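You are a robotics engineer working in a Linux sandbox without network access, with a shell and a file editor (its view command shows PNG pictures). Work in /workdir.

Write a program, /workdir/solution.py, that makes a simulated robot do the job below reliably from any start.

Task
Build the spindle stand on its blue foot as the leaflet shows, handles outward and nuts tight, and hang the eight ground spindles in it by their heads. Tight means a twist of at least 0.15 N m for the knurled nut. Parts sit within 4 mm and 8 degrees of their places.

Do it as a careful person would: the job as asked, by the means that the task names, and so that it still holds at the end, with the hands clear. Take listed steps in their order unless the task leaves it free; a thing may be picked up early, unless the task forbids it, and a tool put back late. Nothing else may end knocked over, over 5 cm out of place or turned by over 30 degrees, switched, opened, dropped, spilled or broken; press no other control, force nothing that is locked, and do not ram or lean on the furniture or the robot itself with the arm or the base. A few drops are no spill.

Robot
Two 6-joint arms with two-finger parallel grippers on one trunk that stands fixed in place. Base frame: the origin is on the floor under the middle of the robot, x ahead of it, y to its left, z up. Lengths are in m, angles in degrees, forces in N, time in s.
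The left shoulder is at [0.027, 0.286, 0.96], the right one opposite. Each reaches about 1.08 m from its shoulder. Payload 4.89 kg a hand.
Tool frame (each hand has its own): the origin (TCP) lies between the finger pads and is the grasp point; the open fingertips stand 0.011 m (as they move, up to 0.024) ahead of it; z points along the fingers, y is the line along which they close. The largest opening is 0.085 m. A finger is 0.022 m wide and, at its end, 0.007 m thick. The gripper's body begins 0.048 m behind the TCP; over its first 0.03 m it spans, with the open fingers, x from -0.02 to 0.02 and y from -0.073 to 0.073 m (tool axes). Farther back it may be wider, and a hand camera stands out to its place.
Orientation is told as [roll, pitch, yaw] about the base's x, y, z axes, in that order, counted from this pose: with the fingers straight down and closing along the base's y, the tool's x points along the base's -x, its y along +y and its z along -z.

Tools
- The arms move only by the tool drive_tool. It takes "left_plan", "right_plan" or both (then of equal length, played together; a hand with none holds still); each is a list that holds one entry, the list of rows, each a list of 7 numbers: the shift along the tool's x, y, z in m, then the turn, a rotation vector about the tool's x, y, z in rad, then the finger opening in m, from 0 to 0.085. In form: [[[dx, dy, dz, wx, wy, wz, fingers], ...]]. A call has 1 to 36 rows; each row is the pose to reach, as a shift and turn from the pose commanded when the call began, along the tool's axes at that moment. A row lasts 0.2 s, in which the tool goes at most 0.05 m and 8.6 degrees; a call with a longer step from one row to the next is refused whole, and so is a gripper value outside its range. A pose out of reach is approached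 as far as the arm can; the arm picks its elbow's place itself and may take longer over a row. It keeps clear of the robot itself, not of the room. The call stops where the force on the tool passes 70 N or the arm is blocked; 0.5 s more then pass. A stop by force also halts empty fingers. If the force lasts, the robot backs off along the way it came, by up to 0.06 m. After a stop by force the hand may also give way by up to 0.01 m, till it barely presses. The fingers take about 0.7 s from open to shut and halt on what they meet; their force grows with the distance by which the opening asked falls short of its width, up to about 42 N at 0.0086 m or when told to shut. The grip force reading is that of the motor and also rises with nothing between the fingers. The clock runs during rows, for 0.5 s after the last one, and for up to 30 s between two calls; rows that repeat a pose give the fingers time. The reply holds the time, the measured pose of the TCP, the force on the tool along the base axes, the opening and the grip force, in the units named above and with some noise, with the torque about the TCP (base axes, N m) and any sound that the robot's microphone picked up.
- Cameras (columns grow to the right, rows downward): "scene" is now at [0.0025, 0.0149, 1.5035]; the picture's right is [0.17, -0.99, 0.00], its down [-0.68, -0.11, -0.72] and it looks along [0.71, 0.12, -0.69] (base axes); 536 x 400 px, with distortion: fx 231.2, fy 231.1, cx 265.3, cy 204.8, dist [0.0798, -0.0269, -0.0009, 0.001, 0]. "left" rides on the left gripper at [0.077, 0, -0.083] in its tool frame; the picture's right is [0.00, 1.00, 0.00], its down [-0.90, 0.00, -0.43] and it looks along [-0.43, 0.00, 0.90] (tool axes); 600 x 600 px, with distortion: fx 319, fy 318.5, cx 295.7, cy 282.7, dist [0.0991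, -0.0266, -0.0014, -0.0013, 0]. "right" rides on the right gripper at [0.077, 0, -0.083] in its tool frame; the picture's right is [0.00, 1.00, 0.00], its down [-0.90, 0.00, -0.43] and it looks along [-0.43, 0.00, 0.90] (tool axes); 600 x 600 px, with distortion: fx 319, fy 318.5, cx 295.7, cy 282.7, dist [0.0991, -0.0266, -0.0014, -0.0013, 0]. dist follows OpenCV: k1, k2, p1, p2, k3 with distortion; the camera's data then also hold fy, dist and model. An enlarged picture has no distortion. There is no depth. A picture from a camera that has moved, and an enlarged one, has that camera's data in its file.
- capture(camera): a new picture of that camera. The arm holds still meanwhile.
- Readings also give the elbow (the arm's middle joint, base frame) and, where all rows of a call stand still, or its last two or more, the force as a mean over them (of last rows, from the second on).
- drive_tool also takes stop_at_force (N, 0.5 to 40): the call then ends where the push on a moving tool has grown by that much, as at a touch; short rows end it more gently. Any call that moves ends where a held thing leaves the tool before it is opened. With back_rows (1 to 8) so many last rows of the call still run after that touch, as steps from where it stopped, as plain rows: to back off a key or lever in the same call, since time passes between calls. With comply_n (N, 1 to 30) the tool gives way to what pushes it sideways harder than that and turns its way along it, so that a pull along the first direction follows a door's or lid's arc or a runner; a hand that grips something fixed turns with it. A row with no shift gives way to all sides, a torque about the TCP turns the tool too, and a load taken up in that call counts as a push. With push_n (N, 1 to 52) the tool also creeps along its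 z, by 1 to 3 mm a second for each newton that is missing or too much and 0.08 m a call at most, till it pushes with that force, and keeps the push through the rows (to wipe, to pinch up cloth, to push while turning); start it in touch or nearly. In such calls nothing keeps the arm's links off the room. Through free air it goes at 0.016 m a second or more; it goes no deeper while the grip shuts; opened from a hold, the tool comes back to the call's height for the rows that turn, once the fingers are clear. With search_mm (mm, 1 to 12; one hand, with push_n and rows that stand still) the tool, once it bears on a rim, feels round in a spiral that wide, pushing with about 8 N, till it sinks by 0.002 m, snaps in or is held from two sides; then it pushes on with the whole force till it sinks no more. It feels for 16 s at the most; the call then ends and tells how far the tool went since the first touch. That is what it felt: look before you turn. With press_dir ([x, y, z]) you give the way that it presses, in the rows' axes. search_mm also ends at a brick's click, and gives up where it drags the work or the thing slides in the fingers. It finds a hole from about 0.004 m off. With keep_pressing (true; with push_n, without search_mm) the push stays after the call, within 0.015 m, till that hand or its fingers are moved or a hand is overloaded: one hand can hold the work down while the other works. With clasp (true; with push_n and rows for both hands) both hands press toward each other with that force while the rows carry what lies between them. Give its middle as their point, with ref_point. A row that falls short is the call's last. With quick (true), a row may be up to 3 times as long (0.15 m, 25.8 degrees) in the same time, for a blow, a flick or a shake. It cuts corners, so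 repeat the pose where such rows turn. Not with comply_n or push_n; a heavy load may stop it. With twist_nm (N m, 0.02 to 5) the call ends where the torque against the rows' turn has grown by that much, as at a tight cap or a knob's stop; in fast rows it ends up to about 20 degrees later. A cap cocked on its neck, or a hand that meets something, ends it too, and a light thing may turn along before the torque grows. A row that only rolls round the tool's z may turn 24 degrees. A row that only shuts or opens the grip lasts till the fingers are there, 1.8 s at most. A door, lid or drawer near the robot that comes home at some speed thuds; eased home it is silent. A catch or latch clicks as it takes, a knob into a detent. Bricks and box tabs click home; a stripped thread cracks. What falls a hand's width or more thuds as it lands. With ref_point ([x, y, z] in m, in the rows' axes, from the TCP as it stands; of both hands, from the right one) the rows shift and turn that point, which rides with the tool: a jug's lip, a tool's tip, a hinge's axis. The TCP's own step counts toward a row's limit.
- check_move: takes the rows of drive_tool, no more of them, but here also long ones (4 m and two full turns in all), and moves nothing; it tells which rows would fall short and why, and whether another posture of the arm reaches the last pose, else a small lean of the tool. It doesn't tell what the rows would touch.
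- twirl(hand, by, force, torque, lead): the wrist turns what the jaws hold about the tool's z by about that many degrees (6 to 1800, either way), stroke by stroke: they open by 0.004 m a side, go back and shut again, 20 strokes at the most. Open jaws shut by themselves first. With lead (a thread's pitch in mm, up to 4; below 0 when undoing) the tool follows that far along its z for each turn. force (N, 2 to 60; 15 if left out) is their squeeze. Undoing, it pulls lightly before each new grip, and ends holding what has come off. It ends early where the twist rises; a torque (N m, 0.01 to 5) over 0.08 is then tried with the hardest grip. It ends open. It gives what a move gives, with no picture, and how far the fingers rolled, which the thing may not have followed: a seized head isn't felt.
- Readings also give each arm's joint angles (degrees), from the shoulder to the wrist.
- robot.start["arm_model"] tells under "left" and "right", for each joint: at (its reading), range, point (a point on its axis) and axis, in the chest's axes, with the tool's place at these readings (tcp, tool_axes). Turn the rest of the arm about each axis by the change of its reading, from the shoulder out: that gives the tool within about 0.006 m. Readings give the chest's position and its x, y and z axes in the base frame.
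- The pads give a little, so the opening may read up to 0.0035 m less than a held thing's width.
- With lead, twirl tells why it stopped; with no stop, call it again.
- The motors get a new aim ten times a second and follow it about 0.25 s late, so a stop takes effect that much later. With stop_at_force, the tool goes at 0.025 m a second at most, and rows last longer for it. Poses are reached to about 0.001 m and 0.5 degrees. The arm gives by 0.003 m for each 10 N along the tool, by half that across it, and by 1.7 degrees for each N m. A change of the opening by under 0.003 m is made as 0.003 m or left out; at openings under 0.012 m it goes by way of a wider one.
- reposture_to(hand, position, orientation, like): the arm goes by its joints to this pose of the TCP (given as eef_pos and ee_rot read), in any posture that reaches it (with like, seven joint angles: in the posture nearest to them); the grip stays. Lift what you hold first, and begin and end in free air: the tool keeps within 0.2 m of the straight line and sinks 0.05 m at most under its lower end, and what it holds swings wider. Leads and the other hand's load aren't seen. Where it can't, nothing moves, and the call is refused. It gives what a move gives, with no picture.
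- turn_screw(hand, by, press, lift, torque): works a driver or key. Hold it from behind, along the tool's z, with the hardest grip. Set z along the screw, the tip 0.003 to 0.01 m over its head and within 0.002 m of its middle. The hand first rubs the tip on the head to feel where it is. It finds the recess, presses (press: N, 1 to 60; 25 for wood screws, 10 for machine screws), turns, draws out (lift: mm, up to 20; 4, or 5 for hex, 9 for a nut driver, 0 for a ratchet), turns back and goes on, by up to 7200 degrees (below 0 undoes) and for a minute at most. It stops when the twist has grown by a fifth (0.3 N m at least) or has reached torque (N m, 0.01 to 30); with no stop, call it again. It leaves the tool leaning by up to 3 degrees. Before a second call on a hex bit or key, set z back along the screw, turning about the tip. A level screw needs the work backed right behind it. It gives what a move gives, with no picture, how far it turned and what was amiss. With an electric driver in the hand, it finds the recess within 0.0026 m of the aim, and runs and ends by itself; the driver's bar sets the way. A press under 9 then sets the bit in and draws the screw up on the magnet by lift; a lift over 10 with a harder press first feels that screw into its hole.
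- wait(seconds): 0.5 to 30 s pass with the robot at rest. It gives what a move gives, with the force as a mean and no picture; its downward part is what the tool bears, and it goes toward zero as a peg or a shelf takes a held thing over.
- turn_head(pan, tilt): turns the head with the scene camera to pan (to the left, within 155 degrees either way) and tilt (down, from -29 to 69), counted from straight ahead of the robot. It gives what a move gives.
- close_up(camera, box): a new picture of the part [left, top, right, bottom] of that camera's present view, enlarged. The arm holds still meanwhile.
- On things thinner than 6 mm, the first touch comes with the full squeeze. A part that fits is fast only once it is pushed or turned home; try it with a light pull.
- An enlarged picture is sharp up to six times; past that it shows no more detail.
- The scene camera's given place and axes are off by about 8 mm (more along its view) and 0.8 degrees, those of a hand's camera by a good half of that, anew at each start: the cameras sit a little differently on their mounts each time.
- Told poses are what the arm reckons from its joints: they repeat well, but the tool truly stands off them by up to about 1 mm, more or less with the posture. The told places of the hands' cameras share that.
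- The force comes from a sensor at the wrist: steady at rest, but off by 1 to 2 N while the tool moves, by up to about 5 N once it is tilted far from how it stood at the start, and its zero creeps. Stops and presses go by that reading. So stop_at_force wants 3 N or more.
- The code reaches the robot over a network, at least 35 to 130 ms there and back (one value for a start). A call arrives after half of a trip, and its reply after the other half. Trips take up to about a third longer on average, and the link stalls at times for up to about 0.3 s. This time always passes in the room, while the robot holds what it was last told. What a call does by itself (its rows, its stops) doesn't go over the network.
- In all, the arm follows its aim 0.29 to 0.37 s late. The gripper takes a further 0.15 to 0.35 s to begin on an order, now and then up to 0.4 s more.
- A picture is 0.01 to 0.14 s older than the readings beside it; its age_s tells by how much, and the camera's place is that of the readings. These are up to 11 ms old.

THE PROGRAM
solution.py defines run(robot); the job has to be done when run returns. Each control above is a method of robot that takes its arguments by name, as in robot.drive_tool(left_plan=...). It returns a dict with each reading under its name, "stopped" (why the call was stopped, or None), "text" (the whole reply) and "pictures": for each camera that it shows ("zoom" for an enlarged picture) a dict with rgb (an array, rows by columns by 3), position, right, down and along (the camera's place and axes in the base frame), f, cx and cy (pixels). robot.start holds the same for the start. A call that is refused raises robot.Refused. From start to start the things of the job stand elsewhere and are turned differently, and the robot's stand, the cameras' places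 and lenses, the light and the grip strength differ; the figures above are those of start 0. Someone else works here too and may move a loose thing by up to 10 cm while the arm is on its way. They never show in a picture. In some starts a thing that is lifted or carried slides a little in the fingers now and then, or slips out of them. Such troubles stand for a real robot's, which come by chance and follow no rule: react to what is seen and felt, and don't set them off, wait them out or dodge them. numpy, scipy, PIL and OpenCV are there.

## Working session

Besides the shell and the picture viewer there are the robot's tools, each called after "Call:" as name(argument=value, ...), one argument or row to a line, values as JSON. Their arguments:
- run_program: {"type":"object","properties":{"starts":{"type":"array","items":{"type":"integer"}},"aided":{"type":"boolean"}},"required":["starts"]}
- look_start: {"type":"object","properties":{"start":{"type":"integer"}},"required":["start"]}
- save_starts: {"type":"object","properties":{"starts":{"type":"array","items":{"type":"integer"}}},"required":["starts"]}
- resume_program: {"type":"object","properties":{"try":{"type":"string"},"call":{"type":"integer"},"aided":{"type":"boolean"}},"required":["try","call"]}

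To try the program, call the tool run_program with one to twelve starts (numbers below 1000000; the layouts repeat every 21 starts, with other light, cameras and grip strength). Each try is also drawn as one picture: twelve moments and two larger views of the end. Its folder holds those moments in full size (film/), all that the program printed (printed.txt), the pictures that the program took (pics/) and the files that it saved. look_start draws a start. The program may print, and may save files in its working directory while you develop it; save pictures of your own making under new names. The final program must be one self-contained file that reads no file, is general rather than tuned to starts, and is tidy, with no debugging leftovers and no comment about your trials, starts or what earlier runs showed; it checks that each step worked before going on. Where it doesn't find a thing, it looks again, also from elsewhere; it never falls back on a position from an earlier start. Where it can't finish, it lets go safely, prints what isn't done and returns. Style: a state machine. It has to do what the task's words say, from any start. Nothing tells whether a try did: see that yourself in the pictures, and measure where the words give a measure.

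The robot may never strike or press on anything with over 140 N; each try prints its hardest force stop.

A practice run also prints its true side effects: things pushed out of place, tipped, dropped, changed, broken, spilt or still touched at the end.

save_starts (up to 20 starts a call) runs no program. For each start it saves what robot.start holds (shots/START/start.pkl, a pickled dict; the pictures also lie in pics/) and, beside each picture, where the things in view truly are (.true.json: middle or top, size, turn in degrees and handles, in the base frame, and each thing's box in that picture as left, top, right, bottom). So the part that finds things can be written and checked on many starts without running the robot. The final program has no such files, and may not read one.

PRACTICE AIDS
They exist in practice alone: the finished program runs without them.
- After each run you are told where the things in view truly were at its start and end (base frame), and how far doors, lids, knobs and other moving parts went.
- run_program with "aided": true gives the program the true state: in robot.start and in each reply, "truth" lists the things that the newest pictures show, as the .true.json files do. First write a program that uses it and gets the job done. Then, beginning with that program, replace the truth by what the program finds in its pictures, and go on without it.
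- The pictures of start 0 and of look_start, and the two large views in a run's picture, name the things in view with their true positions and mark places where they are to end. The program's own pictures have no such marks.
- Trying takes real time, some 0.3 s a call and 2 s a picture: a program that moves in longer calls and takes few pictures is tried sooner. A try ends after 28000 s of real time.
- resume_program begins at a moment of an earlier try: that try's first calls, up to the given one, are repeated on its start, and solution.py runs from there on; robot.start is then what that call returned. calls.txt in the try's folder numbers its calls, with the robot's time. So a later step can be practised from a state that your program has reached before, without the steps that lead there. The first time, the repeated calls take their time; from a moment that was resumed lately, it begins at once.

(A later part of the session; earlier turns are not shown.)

```bash
cd /workdir && cat src/30_arm.py src/40_parts.py
```

```text
# ---------------------------------------------------------------- arms

ROW_SHIFT, ROW_TURN, MOST_ROWS, RESTING_ROWS = 0.045, 8.0, 36, 2
FULL_OPEN = 0.085
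USUAL_BENCH = 0.74
MOVING_JOINTS = [0, 1, 3, 4, 5, 6]
JOINT_MARGINS, WRIST_BEND = np.radians([5, 5, 14, 3, 5, 6]), np.radians([22, 138])
CAMERA, WRIST, LINK_RADIUS = np.array([0.077, 0.0, -0.083]), np.array([0.0, 0.0, -0.242]), 0.055
NO_LOAD = np.zeros((0, 3))


def fingertip_lead(width):
    """How far the fingertips stand ahead of the TCP at this opening."""
    return float(np.interp(width, [0, 0.02, 0.04, 0.06, 0.085], [0.024, 0.0237, 0.0218, 0.0182, 0.011]))


def hand_balls(width):
    """Centres (tool frame) and radii of points and balls that outline the hand and its camera."""
    half, lead = width / 2, fingertip_lead(width)
    pad = [(half + out, lead - back) for out, backs in ((0, (0, 0.004, 0.008, 0.014, 0.02)), (0.0035, [0]), (0.007, [0]),
                                                        (0.01, [0.003]), (0.013, (0.006, 0.01, 0.014, 0.019, 0.025, 0.038)))
           for back in backs]
    lever = [(half + 0.031, lead - 0.046), ((half + 0.098) / 2, (lead - 0.124) / 2), (0.068, -0.078)]
    link = [(half + 0.008, lead - 0.04), (0.024, -0.048), (0.04, -0.07)]
    points = [(x, side * y, z) for side in (-1, 1)
              for outline, run in ((pad, np.linspace(-0.011, 0.011, 7)), (lever, (-0.012, 0, 0.012)), (link, (-0.02, 0.02)))
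              for y, z in outline for x in run]
    points += [(x, y, z) for x, z in ((0.064, -0.088), (0.085, -0.08), (0.097, -0.108), (-0.057, -0.08), (-0.057, -0.125))
               for y in (-0.028, -0.01, 0.01, 0.028)]
    body = [(0, 0, z) for z in np.arange(-0.115, -0.27, -0.025)]
    return np.array(points + body), np.array([0.0] * len(points) + [0.042] * len(body))


def thinned(poses, step):
    """As few of a dense run of poses as the limits of a row allow, without the first."""
    rows = poses[:1]
    for pose, following in zip(poses[1:], poses[2:]):
        if norm(following.p - rows[-1].p) > step or turn_between(following, rows[-1]) > ROW_TURN:
            rows.append(pose)
    return rows[1:] + poses[-1:]


def told_pose(readings, side):
    turn = Rotation.from_euler("xyz", readings[f"{side}_ee_rot"], degrees=True).as_matrix()
    return Pose(readings[f"{side}_eef_pos"], turn @ FINGERS_DOWN)


class Link:
    """The calls to the robot; keeps the newest of every reading."""

    def __init__(self, robot):
        self.robot = robot
        self.readings = dict(robot.start)

    def call(self, name, **arguments):
        try:
            reply = getattr(self.robot, name)(**arguments)
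        except self.robot.Refused as refusal:
            raise Setback(f"{name} was refused: {refusal}")
        self.readings.update(reply)
        return reply


class Arm:
    """One arm: its kinematics, its moves and its camera."""

    def __init__(self, link, side):
        self.link, self.side = link, side
        model = link.robot.start["arm_model"][side]
        chest = np.array(link.robot.start["chest position"])
        self.q0 = np.radians(model["at"])[MOVING_JOINTS]
        self.limits = np.radians(model["range"])[MOVING_JOINTS]
        self.easy = self.limits + np.outer(JOINT_MARGINS, [1, -1])
        self.easy[4] = WRIST_BEND
        self.points = np.array(model["point"])[MOVING_JOINTS] + chest
        self.axes = unit(np.array(model["axis"])[MOVING_JOINTS])
        self.tool0 = Pose(np.array(model["tcp"]) + chest,
                          Rotation.from_matrix(np.array(model["tool_axes"]).T).as_matrix())
        self.base = level(self.points[0])
        self.opening, self.load = FULL_OPEN, NO_LOAD
        self.mount = np.zeros(6)
        self.gains = np.ones(3)
        self.top = USUAL_BENCH

    def reading(self, name):
        return np.array(self.link.readings[f"{self.side}_{name}"], float)

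    @property
    def pose(self):
        return told_pose(self.link.readings, self.side)

    @property
    def joints(self):
        return np.radians(self.reading("joint angles"))[MOVING_JOINTS]

    @property
    def width(self):
        return float(self.reading("width"))

    @property
    def force(self):
        return self.reading("force")

    def forward(self, q):
        """The tool's pose, and a point and the axis of each joint, at joint angles q."""
        frame, points, axes = Pose(np.zeros(3)), [], []
        for point, axis, change in zip(self.points, self.axes, q - self.q0):
            points.append(frame(point))
            axes.append(frame.R @ axis)
            turn = rotation(axis * change)
            frame = frame @ Pose(point - turn @ point, turn)
        return frame @ self.tool0, np.array(points), np.array(axes)

    def solve(self, goal, q):
        """Joint angles for a pose, followed on from q; None if it is out of reach."""
        q = q.copy()
        for _ in range(60):
            tool, points, axes = self.forward(q)
            error = np.r_[goal.p - tool.p, 0.3 * cv2.Rodrigues(goal.R @ tool.R.T)[0].ravel()]
            if norm(error) < 2e-4:
                return q
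            J = np.vstack([np.cross(axes, tool.p - points).T, 0.3 * axes.T])
            step = np.linalg.solve(J.T @ J + 1e-5 * np.eye(6), J.T @ error)
            q += step * min(1.0, 0.35 / np.abs(step).max())
            q[2] = max(q[2], self.limits[2, 0])
        return None

    def strain(self, q):
        """How far joint angles lie outside the range in which the arm moves freely."""
        return max(0.0, (self.easy[:, 0] - q).max(), (q - self.easy[:, 1]).max())

    def posture(self, goal):
        """Joint angles that reach a pose without strain, or None."""
        start = self.tool0.turned(swing(self.tool0.R[:, 2], goal.R[:, 2]))
        q = self.solve(Pose(goal.p, start.R), self.q0)
        q = None if q is None else self.solve(goal, q)
        if q is None:
            return None
        q[5] = wrap(q[5], 2 * np.pi)
        return None if self.strain(q) else q

    def links(self, q):
        """Points along the arm from its elbow to its wrist."""
        tool, points, _ = self.forward(q)
        ends = [*points[2:5], tool(WRIST)]
        return np.vstack([np.linspace(a, b, count, endpoint=False) for a, b, count in zip(ends, ends[1:], (8, 3, 3))])

    def balls(self, postures):
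        """For each posture, the centres of balls that outline the arm, its hand and its load; and their radii."""
        hand, radii = hand_balls(self.opening or self.width)
        centres = np.array([np.vstack([self.forward(q)[0](np.vstack([hand, self.load])), self.links(q)]) for q in postures])
        radii = np.r_[radii, np.full(len(self.load), 0.006)]
        return centres, np.r_[radii, np.full(centres.shape[1] - len(radii), LINK_RADIUS)]

    def reaches(self, *goals):
        return all(self.posture(goal) is not None for goal in goals)

    def bearing(self, point):
        return heading(point - self.base)

    def plan(self, poses, origin):
        """Poses as the rows of a call, counted from `origin`."""
        back = origin.inverse()
        rows = [[float(v) for v in (*back(pose.p), *rotation_vector(back.R @ pose.R), self.opening)] for pose in poses]
        return {f"{self.side}_plan": [rows]}

    def drive(self, poses, origin=None, **options):
        """Play poses in one call; returns why it was stopped, or None."""
        return self.link.call("drive_tool", **self.plan(poses, origin or self.pose), **options)["stopped"]

    def play(self, poses, checked=False, **options):
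        """Play any number of poses, if so wished after the robot's own check; returns why they were stopped."""
        origin = self.pose
        while poses:
            turned = [turn_between(origin, pose) > 165 for pose in poses[:MOST_ROWS]]
            count = turned.index(True) if any(turned) else len(turned)
            if checked:
                verdict = self.link.call("check_move", **self.plan(poses[:count], origin))["text"]
                if "fall short" in verdict:
                    raise Setback(verdict)
            stopped = self.drive(poses[:count], origin, **options)
            if stopped:
                return stopped
            origin, poses = poses[count - 1], poses[count:]
        return None

    def fly(self, poses):
        """Play poses through free air and come to rest; a stop is a setback."""
        stopped = self.play(poses + poses[-1:] * RESTING_ROWS, checked=len(poses) > 4)
        if stopped:
            raise Setback(f"the {self.side} arm was stopped: {stopped}")
        if norm(self.pose.p - poses[-1].p) > 0.012:
            raise Setback(f"the {self.side} arm fell short of its goal")

    def move(self, goal, step=ROW_SHIFT):
        """Go a short, straight way through free air."""
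        start = self.pose
        turn = rotation_vector(goal.R @ start.R.T)
        count = int(max(1, np.ceil(norm(goal.p - start.p) / step), np.ceil(np.degrees(norm(turn)) / ROW_TURN)))
        self.fly([start.turned(turn * t).shifted((goal.p - start.p) * t) for t in np.arange(1, count + 1) / count])

    def shift(self, shift, step=0.02, **options):
        """Shift the commanded pose; returns whether the call was stopped."""
        origin = self.pose
        count = int(np.clip(np.ceil(norm(shift) / step), 1, MOST_ROWS - 1))
        poses = [origin.shifted(np.asarray(shift) * k / count) for k in range(1, count + 1)]
        return bool(self.drive(poses + poses[-1:], origin, **options))

    def settle(self, goal, point=(0, 0, 0), within=0.0006, along=Z, tries=4):
        """Bring a point that rides with the tool to where the goal puts it, closely across `along`."""
        for _ in range(tries):
            pose = self.pose
            error = goal(point) - pose(point)
            across = error - (error @ along) * along
            if turn_between(goal, pose) > 0.6 or norm(error) > 0.002:
                self.move(goal, step=0.02)
            elif norm(across) > within:
                self.shift(0.7 * across)
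            else:
                break

    def feel(self, push, radius):
        """Press down and feel round for a hole."""
        down = [float(v) for v in self.pose.R.T @ -Z]
        self.drive([self.pose] * 2, push_n=push, search_mm=1000 * radius, press_dir=down)

    def grip(self, opening):
        """Open or shut the fingers in place; returns the width that they come to."""
        self.opening, self.load = opening, NO_LOAD
        self.drive([self.pose])
        return self.width

    def view(self, picture):
        return View(picture, self.mount, self.gains, self.pose, self.width)

    def look(self):
        return self.view(self.link.call("capture", camera=self.side)["pictures"][self.side])

    def camera(self):
        """The geometry of the camera's present view, without taking a picture."""
        first = self.link.robot.start
        moved = self.pose @ told_pose(first, self.side).inverse()
        picture = dict(first["pictures"][self.side])
        picture.update({name: moved.R @ picture[name] for name in ("right", "down", "along")},
                       position=moved(picture["position"]))
        return self.view(picture)

    def look_at(self, points, margin=12):
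        """An enlarged picture that shows these points."""
        camera = self.camera()
        pixels = camera.project(np.reshape(points, (-1, 3)))
        low, high = pixels.min(0) - margin, pixels.max(0) + margin
        size = np.array(camera.image.shape[1::-1])
        side = float(np.clip((high - low).max(), 100, size.min()))
        corner = np.clip((low + high - side) / 2, 0, size - side)
        box = [int(v) for v in (*corner, *(corner + side))]
        return self.view(self.link.call("close_up", camera=self.side, box=box)["pictures"]["zoom"])


def viewpoint(target, distance, axes, slant=12):
    """The tool's pose from which its camera sees a target, `slant` off the fingers' direction."""
    return Pose(target - axes @ (distance * about(Y, -slant) @ Z + CAMERA), axes)

# ---------------------------------------------------------------- the parts

# The stand's frame lies level with the tops of the foot's sockets, x along the foot.
FOOT_HEIGHT, BOARD_HEIGHT, SOCKET_DEPTH = 0.034, 0.010, 0.030
CORNERS = np.array([[x, y, 0] for y in (0.05, -0.05) for x in (-0.095, 0.095)])
HOLES = np.array([[x, y, 0] for y in (0.022, -0.022) for x in (-0.054, -0.018, 0.018, 0.054)])
LEG_SIDE, LEG_BAR, LEG_LENGTH = 0.012, 0.130, 0.160
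PLATE_THICKNESS, BAR_WIDTH, BAR_HEIGHT = 0.006, 0.018, 0.010
PLATE_TOP = LEG_BAR - SOCKET_DEPTH + PLATE_THICKNESS
HANDLE_TOP, HANDLE_ENDS = PLATE_TOP + BAR_HEIGHT, (1, -1)
STUD_TIP = LEG_LENGTH - SOCKET_DEPTH
SHANK, SPINDLE_LENGTH = 0.112, 0.140

# The rack's frame lies on its board, in the middle of the row of legs, x toward the spindles.
RACK_BOARD = [(0.05, 0.0, 0.155, 0.135)]
BLOCK_HEIGHT = 0.022
RACK_RELIEF = [(0.0, 0.0, 0.015, 0.116, BLOCK_HEIGHT), *((x, 0.0, 0.0045, 0.128, 0.0235) for x in (0.07, 0.154)),
               *((-0.07, y, 0.003, 0.003, 0.012) for y in (0.09, 0.03, -0.03, -0.09))]
LEG_SLOTS = [Pose([0, y, 0]) for y in (0.09, 0.03, -0.03, -0.09)]
SPINDLE_SLOTS = [Pose([0.05, y, 0.022], about(Y, 90)) for y in np.arange(-3.5, 4) * 0.032]

FOOT_BOXES = [(0.0, 0.0, 0.125, 0.08)]
PLATE_BOXES = [(0.0, 0.0, 0.108, 0.064)]
HANDLE_BOXES = [(0.0, 0.0, 0.009, 0.062), (0.0335, 0.0, 0.004, 0.03),
                (0.02, 0.03, 0.012, 0.004), (0.02, -0.03, 0.012, 0.004)]


def socket_shape(eye, centre=np.zeros(3), count=8):
    return joined([rectangle(centre, 0.0062, 0.0062, count, 1), rectangle(centre, 0.012, 0.012, count)])


def leg_place(corner):
    return Pose(CORNERS[corner] - SOCKET_DEPTH * Z)


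def foot_with(legs):
    """A shape of the foot's sockets, with legs in some of them."""
    def shape(eye):
        return joined([*(socket_shape(eye, corner, 5) for k, corner in enumerate(CORNERS) if k not in legs),
                       *(rectangle(CORNERS[k], 0.012, 0.012, 5) for k in legs),
                       *(leg_shape(leg_place(k).inverse()(eye)).placed(leg_place(k)) for k in legs)])
    return shape


def foot_outline(eye):
    return joined([foot_with([])(eye), rectangle(-0.02 * Z, 0.125, 0.08, 12)])


def leg_shape(eye):
    """A leg's upper part; its frame lies at its lower end, z toward the stud."""
    return joined([bar_outline(eye, 0.0058, 0.035, LEG_BAR, 16), rectangle(LEG_BAR * Z, 0.0058, 0.0058, 3),
                   rod_outline(eye, 0.003, LEG_BAR + 0.004, LEG_LENGTH - 0.004, 5)])


def spindle_shape(eye):
    """A spindle's frame lies at its tip, z toward the head."""
    return joined([rod_outline(eye, 0.004, 0.003, SHANK - 0.003, 16),
                   rod_outline(eye, 0.006, SHANK + 0.002, SPINDLE_LENGTH - 0.002, 6),
                   end_outline(eye, 0.003, 0.0, -1), end_outline(eye, 0.0055, SPINDLE_LENGTH, 1)])


def end_outline(eye, radius, z, side):
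    """The arc that bounds a cylinder's upper (side 1) or lower (side -1) end, as seen from `eye`."""
    facing = (eye[2] - z) * side > 0
    middle = heading(eye) + (180 if facing else 0)
    angles = np.radians(middle + np.linspace(-50, 50, 5))
    out = np.c_[np.cos(angles), np.sin(angles), np.zeros(5)]
    sight = unit(z * Z - eye)
    return Edges(z * Z + radius * out, np.cross(Z, out), unit(side * Z - side * sight[2] * sight))


def rack_shape(eye):
    parts = [(leg_shape, slot) for slot in LEG_SLOTS] + [(spindle_shape, slot) for slot in SPINDLE_SLOTS]
    return joined([shape(slot.inverse()(eye)).placed(slot) for shape, slot in parts])


def block_shape(eye):
    """The rack's block, once the legs are out of it."""
    return joined([rectangle(BLOCK_HEIGHT * Z, 0.0145, 0.1147, 8),
                   *(rectangle(slot(BLOCK_HEIGHT * Z), 0.0065, 0.0065, 4, 1) for slot in LEG_SLOTS)])


def hole_shape(eye):
    return circle(np.zeros(3), 0.0045, 24)


def slab_side(eye, middle, run, out, depth):
    """The outline of one side of a slab: its lower edge if that side shows from the eye, else its upper one."""
    middle = middle - (depth - 0.0003 if (eye - middle) @ out > 0 else 0.0003) * Z
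    return segment(middle - run, middle + run, out, 12)


def plate_with(handles, spindles):
    """A shape of the plate with some handles and spindles; its frame lies in the middle of its upper face."""
    def shape(eye):
        parts = [slab_side(eye, 0.064 * out, 0.08 * X, out, PLATE_THICKNESS) for out in (Y, -Y)]
        parts += [slab_side(eye, 0.086 * end * X + BAR_HEIGHT * Z, 0.035 * Y, -end * X, BAR_HEIGHT) if end in handles
                  else slab_side(eye, 0.108 * end * X, 0.05 * Y, end * X, PLATE_THICKNESS) for end in HANDLE_ENDS]
        parts += [circle(hole + (SPINDLE_LENGTH - SHANK) * Z, 0.0015, 6, 1) if k in spindles else circle(hole, 0.0045, 12)
                  for k, hole in enumerate(HOLES)]
        return joined(parts)
    return shape


def plate_shape(eye):
    return joined([*(circle(hole, 0.0045, 12) for hole in HOLES), *(circle(corner, 0.00375, 10) for corner in CORNERS),
                   rectangle(np.zeros(3), 0.108, 0.064, 10)])


def handle_shape(eye):
    """A handle's frame lies in the middle of its bar's upper face, x toward the loop."""
    loop = Pose([0.0335, 0, -0.005], about(X, 90))
    return joined([circle(0.05 * Y, 0.0038, 16), circle(-0.05 * Y, 0.0038, 16),
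                   segment([-0.009, -0.062, 0], [-0.009, 0.062, 0], -X, 14),
                   segment([0.009, -0.062, 0], [0.009, 0.062, 0], X, 14),
                   *(segment([-0.009, y, 0], [0.009, y, 0], y * Y, 4) for y in (-0.062, 0.062)),
                   rod_outline(loop.inverse()(eye), 0.004, -0.02, 0.02, 6).placed(loop)])


def rod_points(length):
    return np.linspace(0, length, 9)[:, None] * Z


def box_corners(half_x, half_y, low, high):
    return np.array(list(product((-half_x, half_x), (-half_y, half_y), (low, high))))


def find_flat(views, test, boxes, centre, half, cell, yaws, rim):
    """The best place for a flat thing of one colour, and a score up to 1."""
    plan = Plan(centre, half, cell)
    return plan.match(plan.votes(views, test), boxes, yaws, rim)


def follow(views, shape, pose, reach, turn, spread):
    """Look for a shape near a pose; returns its fitted pose and how well the pictures bear it out."""
    if reach > 0.003:
        pose = scan(views, shape, pose, reach, turn)
    pose = refine(views, shape, pose, spread)
    return pose, agreement(views, shape, pose)


def calibrate(views, poses, shape):
    """A camera's mount, from views of one thing that was fitted in each alone; and the misfit left."""
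    traces, models = [], []
    for view, pose in zip(views, poses):
        models.append(seen_from(view, shape, pose))
        traces.append(Trace(view, models[-1].placed(pose), 0.0008, 1))
    start = Pose(poses[0].p, about(Z, poses[0].yaw))

    def misses(x):
        for view in views:
            view.correct(x[:6])
        return np.concatenate([trace.misses(displaced(start, x[6:])(model.points))
                               for trace, model in zip(traces, models)])

    spread = np.r_[leeway(0.006, 0.006, 0.008, 0.7, 0.7, 0.7), leeway(0.02, 0.02, 0.02, 0.1, 0.1, 3)]
    x = robust_solve(misses, robust_solve(misses, np.zeros(12), spread), spread)
    left = np.abs(misses(x))
    return x[:6], displaced(start, x[6:]), float(np.percentile(left[np.isfinite(left)], 80))
```

```bash
cd /workdir && cat src/50_bench.py src/55_hands.py
```

```text
# ---------------------------------------------------------------- the workplace

TRAVEL, LOW_TRAVEL, LOADED_SHIFT = 0.25, 0.055, 0.026
TABLE_TINTS = (0.02, -0.2)
PARKED = {"left": Pose([0.52, 0.48, 1.1], tool_axes()), "right": Pose([0.48, -0.42, 1.08], tool_axes())}


def distances(points, boxes):
    """How far each point is from the nearest of some boxes, each a pose and half sizes."""
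    least = np.full(np.shape(points)[:-1], np.inf)
    for box, half in boxes:
        outside = np.maximum(np.abs(box.inverse()(points)) - half, 0)
        least = np.minimum(least, np.sqrt((outside * outside).sum(-1)))
    return least


def room(poses, width, boxes):
    """For each pose of a hand, its least distance from the boxes."""
    centres, radii = hand_balls(width)
    return (distances(np.array([pose(centres) for pose in poses]), boxes) - radii).min(1)


class Bench:
    """What is known of the workplace, and ways to look at it and to move about in it."""

    def __init__(self, robot):
        self.link = Link(robot)
        self.left, self.right = Arm(self.link, "left"), Arm(self.link, "right")
        self.stand = self.rack = None
        self.standing_legs, self.loose_nuts = [], []
        self.racked_spindles = list(range(len(SPINDLE_SLOTS)))
        self.legs_in, self.handles_on, self.nuts_on, self.nuts_tight, self.spindles_in = [], [], [], [], []
        self.plate_on = False

    @property
    def top(self):
        return self.left.top

    # -- room

    def tall_things(self):
        leg = (0.007, 0.007, LEG_LENGTH / 2)
        boxes = [(pose @ Pose(Z * LEG_LENGTH / 2), leg) for pose in self.standing_legs]
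        if self.rack is not None:
            boxes.append((self.rack @ Pose([0.29, 0.0, 0.1]), (0.05, 0.18, 0.12)))
        if self.stand is not None:
            boxes += [(self.stand @ Pose(corner - 0.015 * Z), (0.012, 0.012, 0.015)) for corner in CORNERS]
            boxes += [(self.stand @ Pose(CORNERS[k] + 0.05 * Z), leg) for k in self.legs_in]
            if self.plate_on:
                boxes.append((self.stand @ Pose(0.117 * Z), (0.108, 0.064, 0.018)))
            boxes += [(self.stand @ Pose([0.12 * end, 0, 0.111]), (0.013, 0.034, 0.005)) for end in self.handles_on]
        return boxes

    def all_things(self, arm):
        """The tall things and the low ones, at the heights at which this arm sees them."""
        front = 0.42 if self.rack is None else self.rack.p[0] - 0.2
        boxes = self.tall_things() + [(Pose([front + 0.5, 0, arm.top - 0.1]), (0.5, 2.0, 0.1))]
        if self.stand is not None:
            boxes.append((Pose(at_height(self.stand.p, arm.top), self.stand.R), (0.125, 0.08, 0.014)))
        if self.rack is not None:
            rack = Pose(at_height(self.rack.p, arm.top + BOARD_HEIGHT), self.rack.R)
            boxes += [(rack @ Pose([x, y, 0]), (a, b, height)) for x, y, a, b, height in RACK_RELIEF]
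            boxes += [(rack @ Pose([x, y, -BOARD_HEIGHT]), (a, b, BOARD_HEIGHT)) for x, y, a, b in RACK_BOARD]
            boxes += [(rack @ SPINDLE_SLOTS[k] @ Pose(Z * SPINDLE_LENGTH / 2), (0.005, 0.005, SPINDLE_LENGTH / 2))
                      for k in self.racked_spindles]
            neighbour = Pose([front + 0.36, rack.p[1] - 0.68, arm.top - 0.1])
            boxes.append((neighbour, (0.5, 0.5, 0.1)))
        return boxes

    def other(self, arm):
        return self.right if arm is self.left else self.left

    def allows(self, arm, *poses):
        """Whether the arm reaches these poses with its links clear of everything."""
        for pose in poses:
            q = arm.posture(pose)
            if q is None or distances(arm.links(q), self.all_things(arm)).min() < LINK_RADIUS + 0.01:
                return False
        return True

    def gaps(self, arm, postures):
        """For each posture, how far the arm and its load are from all things and from the other arm."""
        centres, radii = arm.balls(postures)
        (others,), their_radii = self.other(arm).balls([self.other(arm).joints])
        apart = [(cdist(own, others) - their_radii).min(1) for own in centres]
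        return (np.minimum(distances(centres, self.all_things(arm)), apart) - radii).min(1)

    def climb(self, arm, q, height):
        """Postures from q up to a height, drawing back where the reach or the room needs it."""
        way, gap = [q], self.gaps(arm, [q])[0]
        while len(way) < 30:
            pose = arm.forward(way[-1])[0]
            if pose.p[2] >= height:
                break
            back, out = unit(level(arm.base - pose.p)), -pose.R[:, 2]
            compass = [about(Z, angle) @ back for angle in (0, 45, -45, 90, -90, 135, -135, 180)]
            for direction in (Z, Z + 0.5 * back, Z + out, out, *(rise * Z + aside for rise in (1, 0.3) for aside in compass)):
                q = arm.solve(pose.shifted(0.02 * unit(direction)), way[-1])
                if q is not None and arm.strain(q) <= arm.strain(way[-1]):
                    wider = self.gaps(arm, [q])[0]
                    if wider >= min(gap, 0.02) - 0.002:
                        way, gap = way + [q], wider
                        break
            else:
                break
        return way

    def route(self, arm, start, end):
        """Three runs of postures from one posture to another: up, across by the joints, and down."""
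        for height in self.top + TRAVEL + np.arange(0, 0.21, 0.05):
            up, down = self.climb(arm, start, height), self.climb(arm, end, height)[::-1]
            count = int(np.degrees(np.abs(down[0] - up[-1]) * [2, 2, 2, 1, 1, 0.7]).max()) + 2
            across = np.linspace(up[-1], down[0], count)
            gaps = self.gaps(arm, [*across[::3], across[-1]])
            if gaps.min() >= max(min(0.03, gaps[0] - 0.003, gaps[-1] - 0.003), 0.012):
                return up, across, down
        raise Setback(f"there is no free way for the {arm.side} arm")

    def low_route(self, arm, start, end):
        """Three runs of postures for a load: up, straight across no higher than is needed, and down; or None."""
        first, last = arm.forward(start)[0], arm.forward(end)[0]
        count = int(max(norm(level(last.p - first.p)) / 0.012, np.degrees(np.abs(end - start)).max() / 2.5)) + 2
        run, guides = 0.012 * np.arange(count), np.linspace(start, end, count)
        line = [Pose(level(p), arm.forward(q)[0].R) for p, q in zip(np.linspace(first.p, last.p, count), guides)]
        at_start, at_end = np.minimum(self.gaps(arm, [start, end]) - 0.002, 0.02)
        needs = np.minimum(np.minimum(at_start + 0.25 * run, 0.018 + 0.25 * run[::-1]), 0.025)

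        def posture(k, z, need):
            q = arm.solve(line[k].shifted(z * Z), guides[k])
            easy = q is not None and arm.strain(q) <= max(arm.strain(start), 0.03)
            return q if easy and self.gaps(arm, [q])[0] >= need else None

        outline = np.vstack([hand_balls(arm.width)[0], arm.load])
        heights = np.max([first.p[2] - run, last.p[2] - run[::-1],
                          [self.top + LOW_TRAVEL - pose(outline)[:, 2].min() for pose in line]], axis=0)
        for k in [*range(count), *reversed(range(count)), *range(count)]:
            z = next((z for z in heights[k] + np.arange(0, 0.25, 0.008) if posture(k, z, needs[k]) is not None), None)
            if z is None:
                return None
            heights = np.maximum(heights, z - np.abs(run - run[k]))
        runs = [[posture(0, z, at_start) for z in np.arange(first.p[2], heights[0] + 0.004, 0.008)],
                [posture(k, z, need) for k, (z, need) in enumerate(zip(heights, needs))],
                [posture(-1, z, at_end) for z in np.arange(last.p[2], heights[-1] + 0.004, 0.008)[::-1]]]
        return None if any(q is None for run in runs for q in run) else runs

    def go(self, arm, goal, opening=None):
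        """Travel to a pose through free air; slowly and low over the bench with a part in the hand."""
        if opening is not None:
            arm.opening = opening
        loaded = arm.opening == 0
        step = LOADED_SHIFT if loaded else ROW_SHIFT
        if norm(level(goal.p - arm.pose.p)) < 0.03 and turn_between(goal, arm.pose) < 10:
            return arm.move(goal, step)
        start, end = arm.solve(arm.pose, arm.joints), arm.posture(goal)
        start = arm.joints if start is None else start
        if end is None:
            raise Setback(f"the {arm.side} arm cannot reach its goal")
        rows = []
        for run in (loaded and self.low_route(arm, start, end)) or self.route(arm, start, end):
            if len(run) > 1:
                rows += rows[-1:] + thinned([arm.forward(q)[0] for q in run], step)
        arm.fly(rows[:-1] + [goal])

    def park(self, arm):
        if norm(arm.pose.p - PARKED[arm.side].p) > 0.02:
            self.go(arm, PARKED[arm.side])

    def call_up(self, arm):
        """Make way for one arm by parking the other."""
        self.park(self.other(arm))
        return arm

    def clear(self, arm, keep_hold=False):
        """Let go, unless told to keep hold, and rise straight up out of the work."""
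        if arm.opening == 0 and not keep_hold:
            arm.grip(min(arm.width + 0.012, FULL_OPEN))
        if arm.pose.R[2, 2] > -0.6 and not keep_hold:
            arm.shift(-0.04 * arm.pose.R[:, 2], stop_at_force=15)
        way = self.climb(arm, arm.joints, self.top + TRAVEL)
        if len(way) > 1:
            told = arm.forward(way[0])[0].inverse() @ arm.pose
            arm.play([arm.forward(q)[0] @ told for q in way[1:]], stop_at_force=20)

    def stand_aside(self, arm):
        """Take a part in the left hand up and out of the other hand's view of the stand."""
        here = arm.pose
        self.go(arm, Pose([min(here.p[0], 0.64), self.stand.p[1] + 0.28, self.top + TRAVEL + 0.06], here.R))

    def put_down(self, arm):
        """Lower what the hand still holds onto the bench beside the stand, and let go."""
        if arm.opening == 0 and arm.width > 0.003:
            self.clear(arm, keep_hold=True)
            spot = self.stand.p + [0.02, 0.27, 0] if arm is self.left else self.rack([0, -0.22, 0])
            self.go(arm, Pose(at_height(spot, self.top + TRAVEL), arm.pose.R))
            arm.shift(-TRAVEL * Z, stop_at_force=6)
            arm.grip(arm.width + 0.015)

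    def vantage(self, arm, target, distance, lean=0, turn=0, roll=0):
        """A free pose within reach from which the arm's camera sees the target, or None."""
        for farther, more in product((1.0, 1.2, 1.45), range(0, 61, 10)):
            axes = tool_axes(arm.bearing(target) + turn, min(lean + more, 60), roll)
            pose = viewpoint(target, distance * farther, axes)
            if room([pose], FULL_OPEN, self.all_things(arm))[0] > 0.025 and self.allows(arm, pose):
                return pose
        return None

    def visit(self, arm, target, distance, opening=FULL_OPEN, **how):
        """Take the arm's camera to where it sees a place."""
        pose = self.vantage(arm, target, distance, **how)
        if pose is None:
            raise Setback(f"the {arm.side} camera cannot get a view of the place")
        self.go(arm, pose, 0 if arm.opening == 0 else opening)

    def view(self, arm, target, distance, **how):
        self.visit(arm, target, distance, **how)
        return arm.look()

    def views(self, arm, target, distance):
        """Pictures of a place from one side after another, for as long as they are asked for."""
        for lean, turn, farther in ((0, 0, 1.0), (25, 30, 1.15), (25, -30, 1.15)):
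            if self.vantage(arm, target, distance * farther, lean, turn) is not None:
                yield self.view(arm, target, distance * farther, lean=lean, turn=turn)

    def without_stand(self, view):
        """The picture, with the stand's upper part left out."""
        view.hide(self.stand(box_corners(0.142, 0.072, PLATE_TOP - 0.012, STUD_TIP + 0.008)))
        return view

    # -- the stand

    def foot_in(self, view, near, half):
        """The foot's pose as one picture shows it, or None."""
        centre = at_height(near, self.top + 0.012)
        pose, score = find_flat([view], is_blue, FOOT_BOXES, centre, half, 0.004, np.arange(-180, 0, 3), 0.02)
        if score < 0.4:
            return None
        yaw = pose.yaw if self.stand is None else self.stand.yaw + wrap(pose.yaw - self.stand.yaw, 180)
        pose = scan([view], foot_outline, Pose(at_height(pose.p, self.top + FOOT_HEIGHT), about(Z, yaw)), 0.012, 3, 0.018)
        pose, share = follow([view], foot_with(self.legs_in), pose, 0, 0, leeway(0.004, 0.004, 0.006, 1, 1, 2))
        note("foot", pose.p, pose.yaw, score, share)
        return pose if share > 0.45 else None

    def balance(self, arm, view, foot):
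        """Take a camera's colour cast from the bare table round the foot."""
        plan = Plan(at_height(foot.p, self.top), 0.2, 0.004)
        colours, seen = plan.colours(view)
        beyond = (np.abs(foot.inverse()(plan.points))[..., :2] - [0.125, 0.08]).max(-1)
        red, blue, _ = tints(colours[seen & (beyond > 0.012) & (beyond < 0.035)])
        if len(red) > 100:
            cast = np.clip([np.median(red), np.median(blue)] - np.array(TABLE_TINTS), -0.3, 0.3)
            change = np.exp([-cast[0], 0, -cast[1]], dtype=np.float32)
            arm.gains, view.image = arm.gains * change, view.image * change

    def find_foot(self):
        """Look for the foot all over the bench."""
        for place in ([0.76, 0.17], [0.72, 0.4], [0.72, -0.05]):
            target = np.array([*place, self.top])
            for view in self.views(self.left, target, 0.42):
                foot = self.foot_in(view, target, 0.45)
                if foot is not None:
                    self.stand = Pose(at_height(foot.p, self.top + FOOT_HEIGHT), about(Z, foot.yaw))
                    self.balance(self.left, view, foot)
                    return
        raise Setback("the foot was not found")

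    def calibrate(self, arm):
        """Find how the arm's camera truly sits on it, from views of the foot; returns the foot's pose."""
        arm.mount, views, poses = np.zeros(6), [], []
        for lean, turn, roll in ((0, 0, 90), (0, 0, 0), (0, 0, -90), (35, -25, -30), (45, 0, 0), (35, 25, 30)):
            if self.vantage(arm, self.stand.p, 0.25, lean, turn, roll) is None:
                continue
            view = self.view(arm, self.stand.p, 0.25, lean=lean, turn=turn, roll=roll)
            foot = self.foot_in(view, self.stand.p, 0.3)
            if foot is not None:
                views.append(view)
                poses.append(foot)
        if len(views) < 4:
            raise Setback("too few pictures showed the foot")
        mount, foot, misfit = calibrate(views, poses, foot_with([]))
        note("calibrated", arm.side, len(views), mount[:3] * 1e3, np.degrees(mount[3:]), foot.p, foot.yaw, misfit)
        if misfit > 0.0009:
            raise Setback("the foot did not stay in one place")
        self.balance(arm, views[1], foot)
        arm.mount, arm.top = mount, foot.p[2] - FOOT_HEIGHT
        return Pose(foot.p, about(Z, foot.yaw))

    def follow_plate(self, view, reach=0.006):
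        """Measure the stand again by the plate that lies on it."""
        guess = self.stand @ Pose(PLATE_TOP * Z)
        plate, share = follow([view], plate_with(self.handles_on, self.spindles_in), guess, reach, 1, leeway(0.002, 0.002, yaw=0.4))
        note("stand by plate", (plate.p - guess.p) * 1e3, plate.yaw - guess.yaw, share)
        if share < 0.4:
            raise Setback("the stand is no longer where it was")
        self.stand = plate @ Pose(-PLATE_TOP * Z)

    # -- the rack

    def find_rack(self):
        """Look for the board that holds the legs and the spindles; a finer measurement stays if it agrees."""
        target = at_height(self.stand.p - [0.02, 0.3, 0] if self.rack is None else self.rack.p, self.top + BOARD_HEIGHT)
        for view in self.views(self.right, target, 0.4):
            if self.rack is None:
                self.balance(self.right, view, self.stand)
            rack, score = find_flat([view], is_wood, RACK_BOARD, target, 0.36, 0.004, np.arange(-30, 31, 2), 0.02)
            note("rack", rack.p, rack.yaw, score)
            if score > 0.45:
                if self.rack is None or norm(rack.p - self.rack.p) > 0.012 or turn_between(rack, self.rack) > 4:
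                    self.rack = rack
                return
        raise Setback("the rack was not found")

    def follow_rack(self, view):
        """Measure the rack again with the right camera; returns whether the picture bore it out."""
        guess = Pose(at_height(self.rack.p, self.right.top + BOARD_HEIGHT), self.rack.R)
        rack, share = follow([view], block_shape, guess, 0.012, 2, leeway(0.002, 0.002, yaw=1))
        note("rack by block", (rack.p - guess.p) * 1e3, rack.yaw - guess.yaw, share)
        if share > 0.5:
            self.rack = rack
        return share > 0.5


# ---------------------------------------------------------------- taking hold


def sight(view, shape, pose, kept, name, reach=0.005):
    """Measure a part again just before it is taken; it may have shifted, but not along `kept`."""
    start = Pose(pose.p, rotation(swing(Z, kept)))
    inner = start.inverse() @ pose
    moved, share = follow([view], lambda eye: shape(inner.inverse()(eye)).placed(inner), start, reach, 0,
                          leeway(0.002, 0.002))
    note(name, "close", (moved.p - pose.p) * 1e3, share)
    if share < 0.5:
        raise Setback(f"the {name} is no longer where it was")
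    return moved @ inner


def take(arm, grasp, approach, width, slack=0.002):
    """Close in along the fingers, feeling for obstacles, and grip a thing of a known width."""
    opening, ahead = arm.opening, grasp.R[:, 2]
    arm.settle(grasp.shifted(-approach * ahead), along=ahead)
    for _ in range(3):
        stopped = arm.shift(grasp.p - arm.pose.p, stop_at_force=6)
        if not stopped or norm(grasp.p - arm.pose.p) < slack:
            break
        note("met", (grasp.p - arm.pose.p) * 1e3, arm.force)
        arm.shift(-0.004 * ahead)
    else:
        arm.shift(-approach * ahead)
        raise Setback("the fingers met something")
    if abs(arm.grip(0) - width) > 0.003:
        note("width", arm.width)
        arm.grip(opening)
        arm.shift(-approach * ahead)
        raise Setback("the fingers did not close on the part")


def holds(arm, width):
    return arm.opening == 0 and abs(arm.width - width) < 0.003


def check_hold(arm, width, name):
    if not holds(arm, width):
        raise Setback(f"the {name} has left the hand")
```

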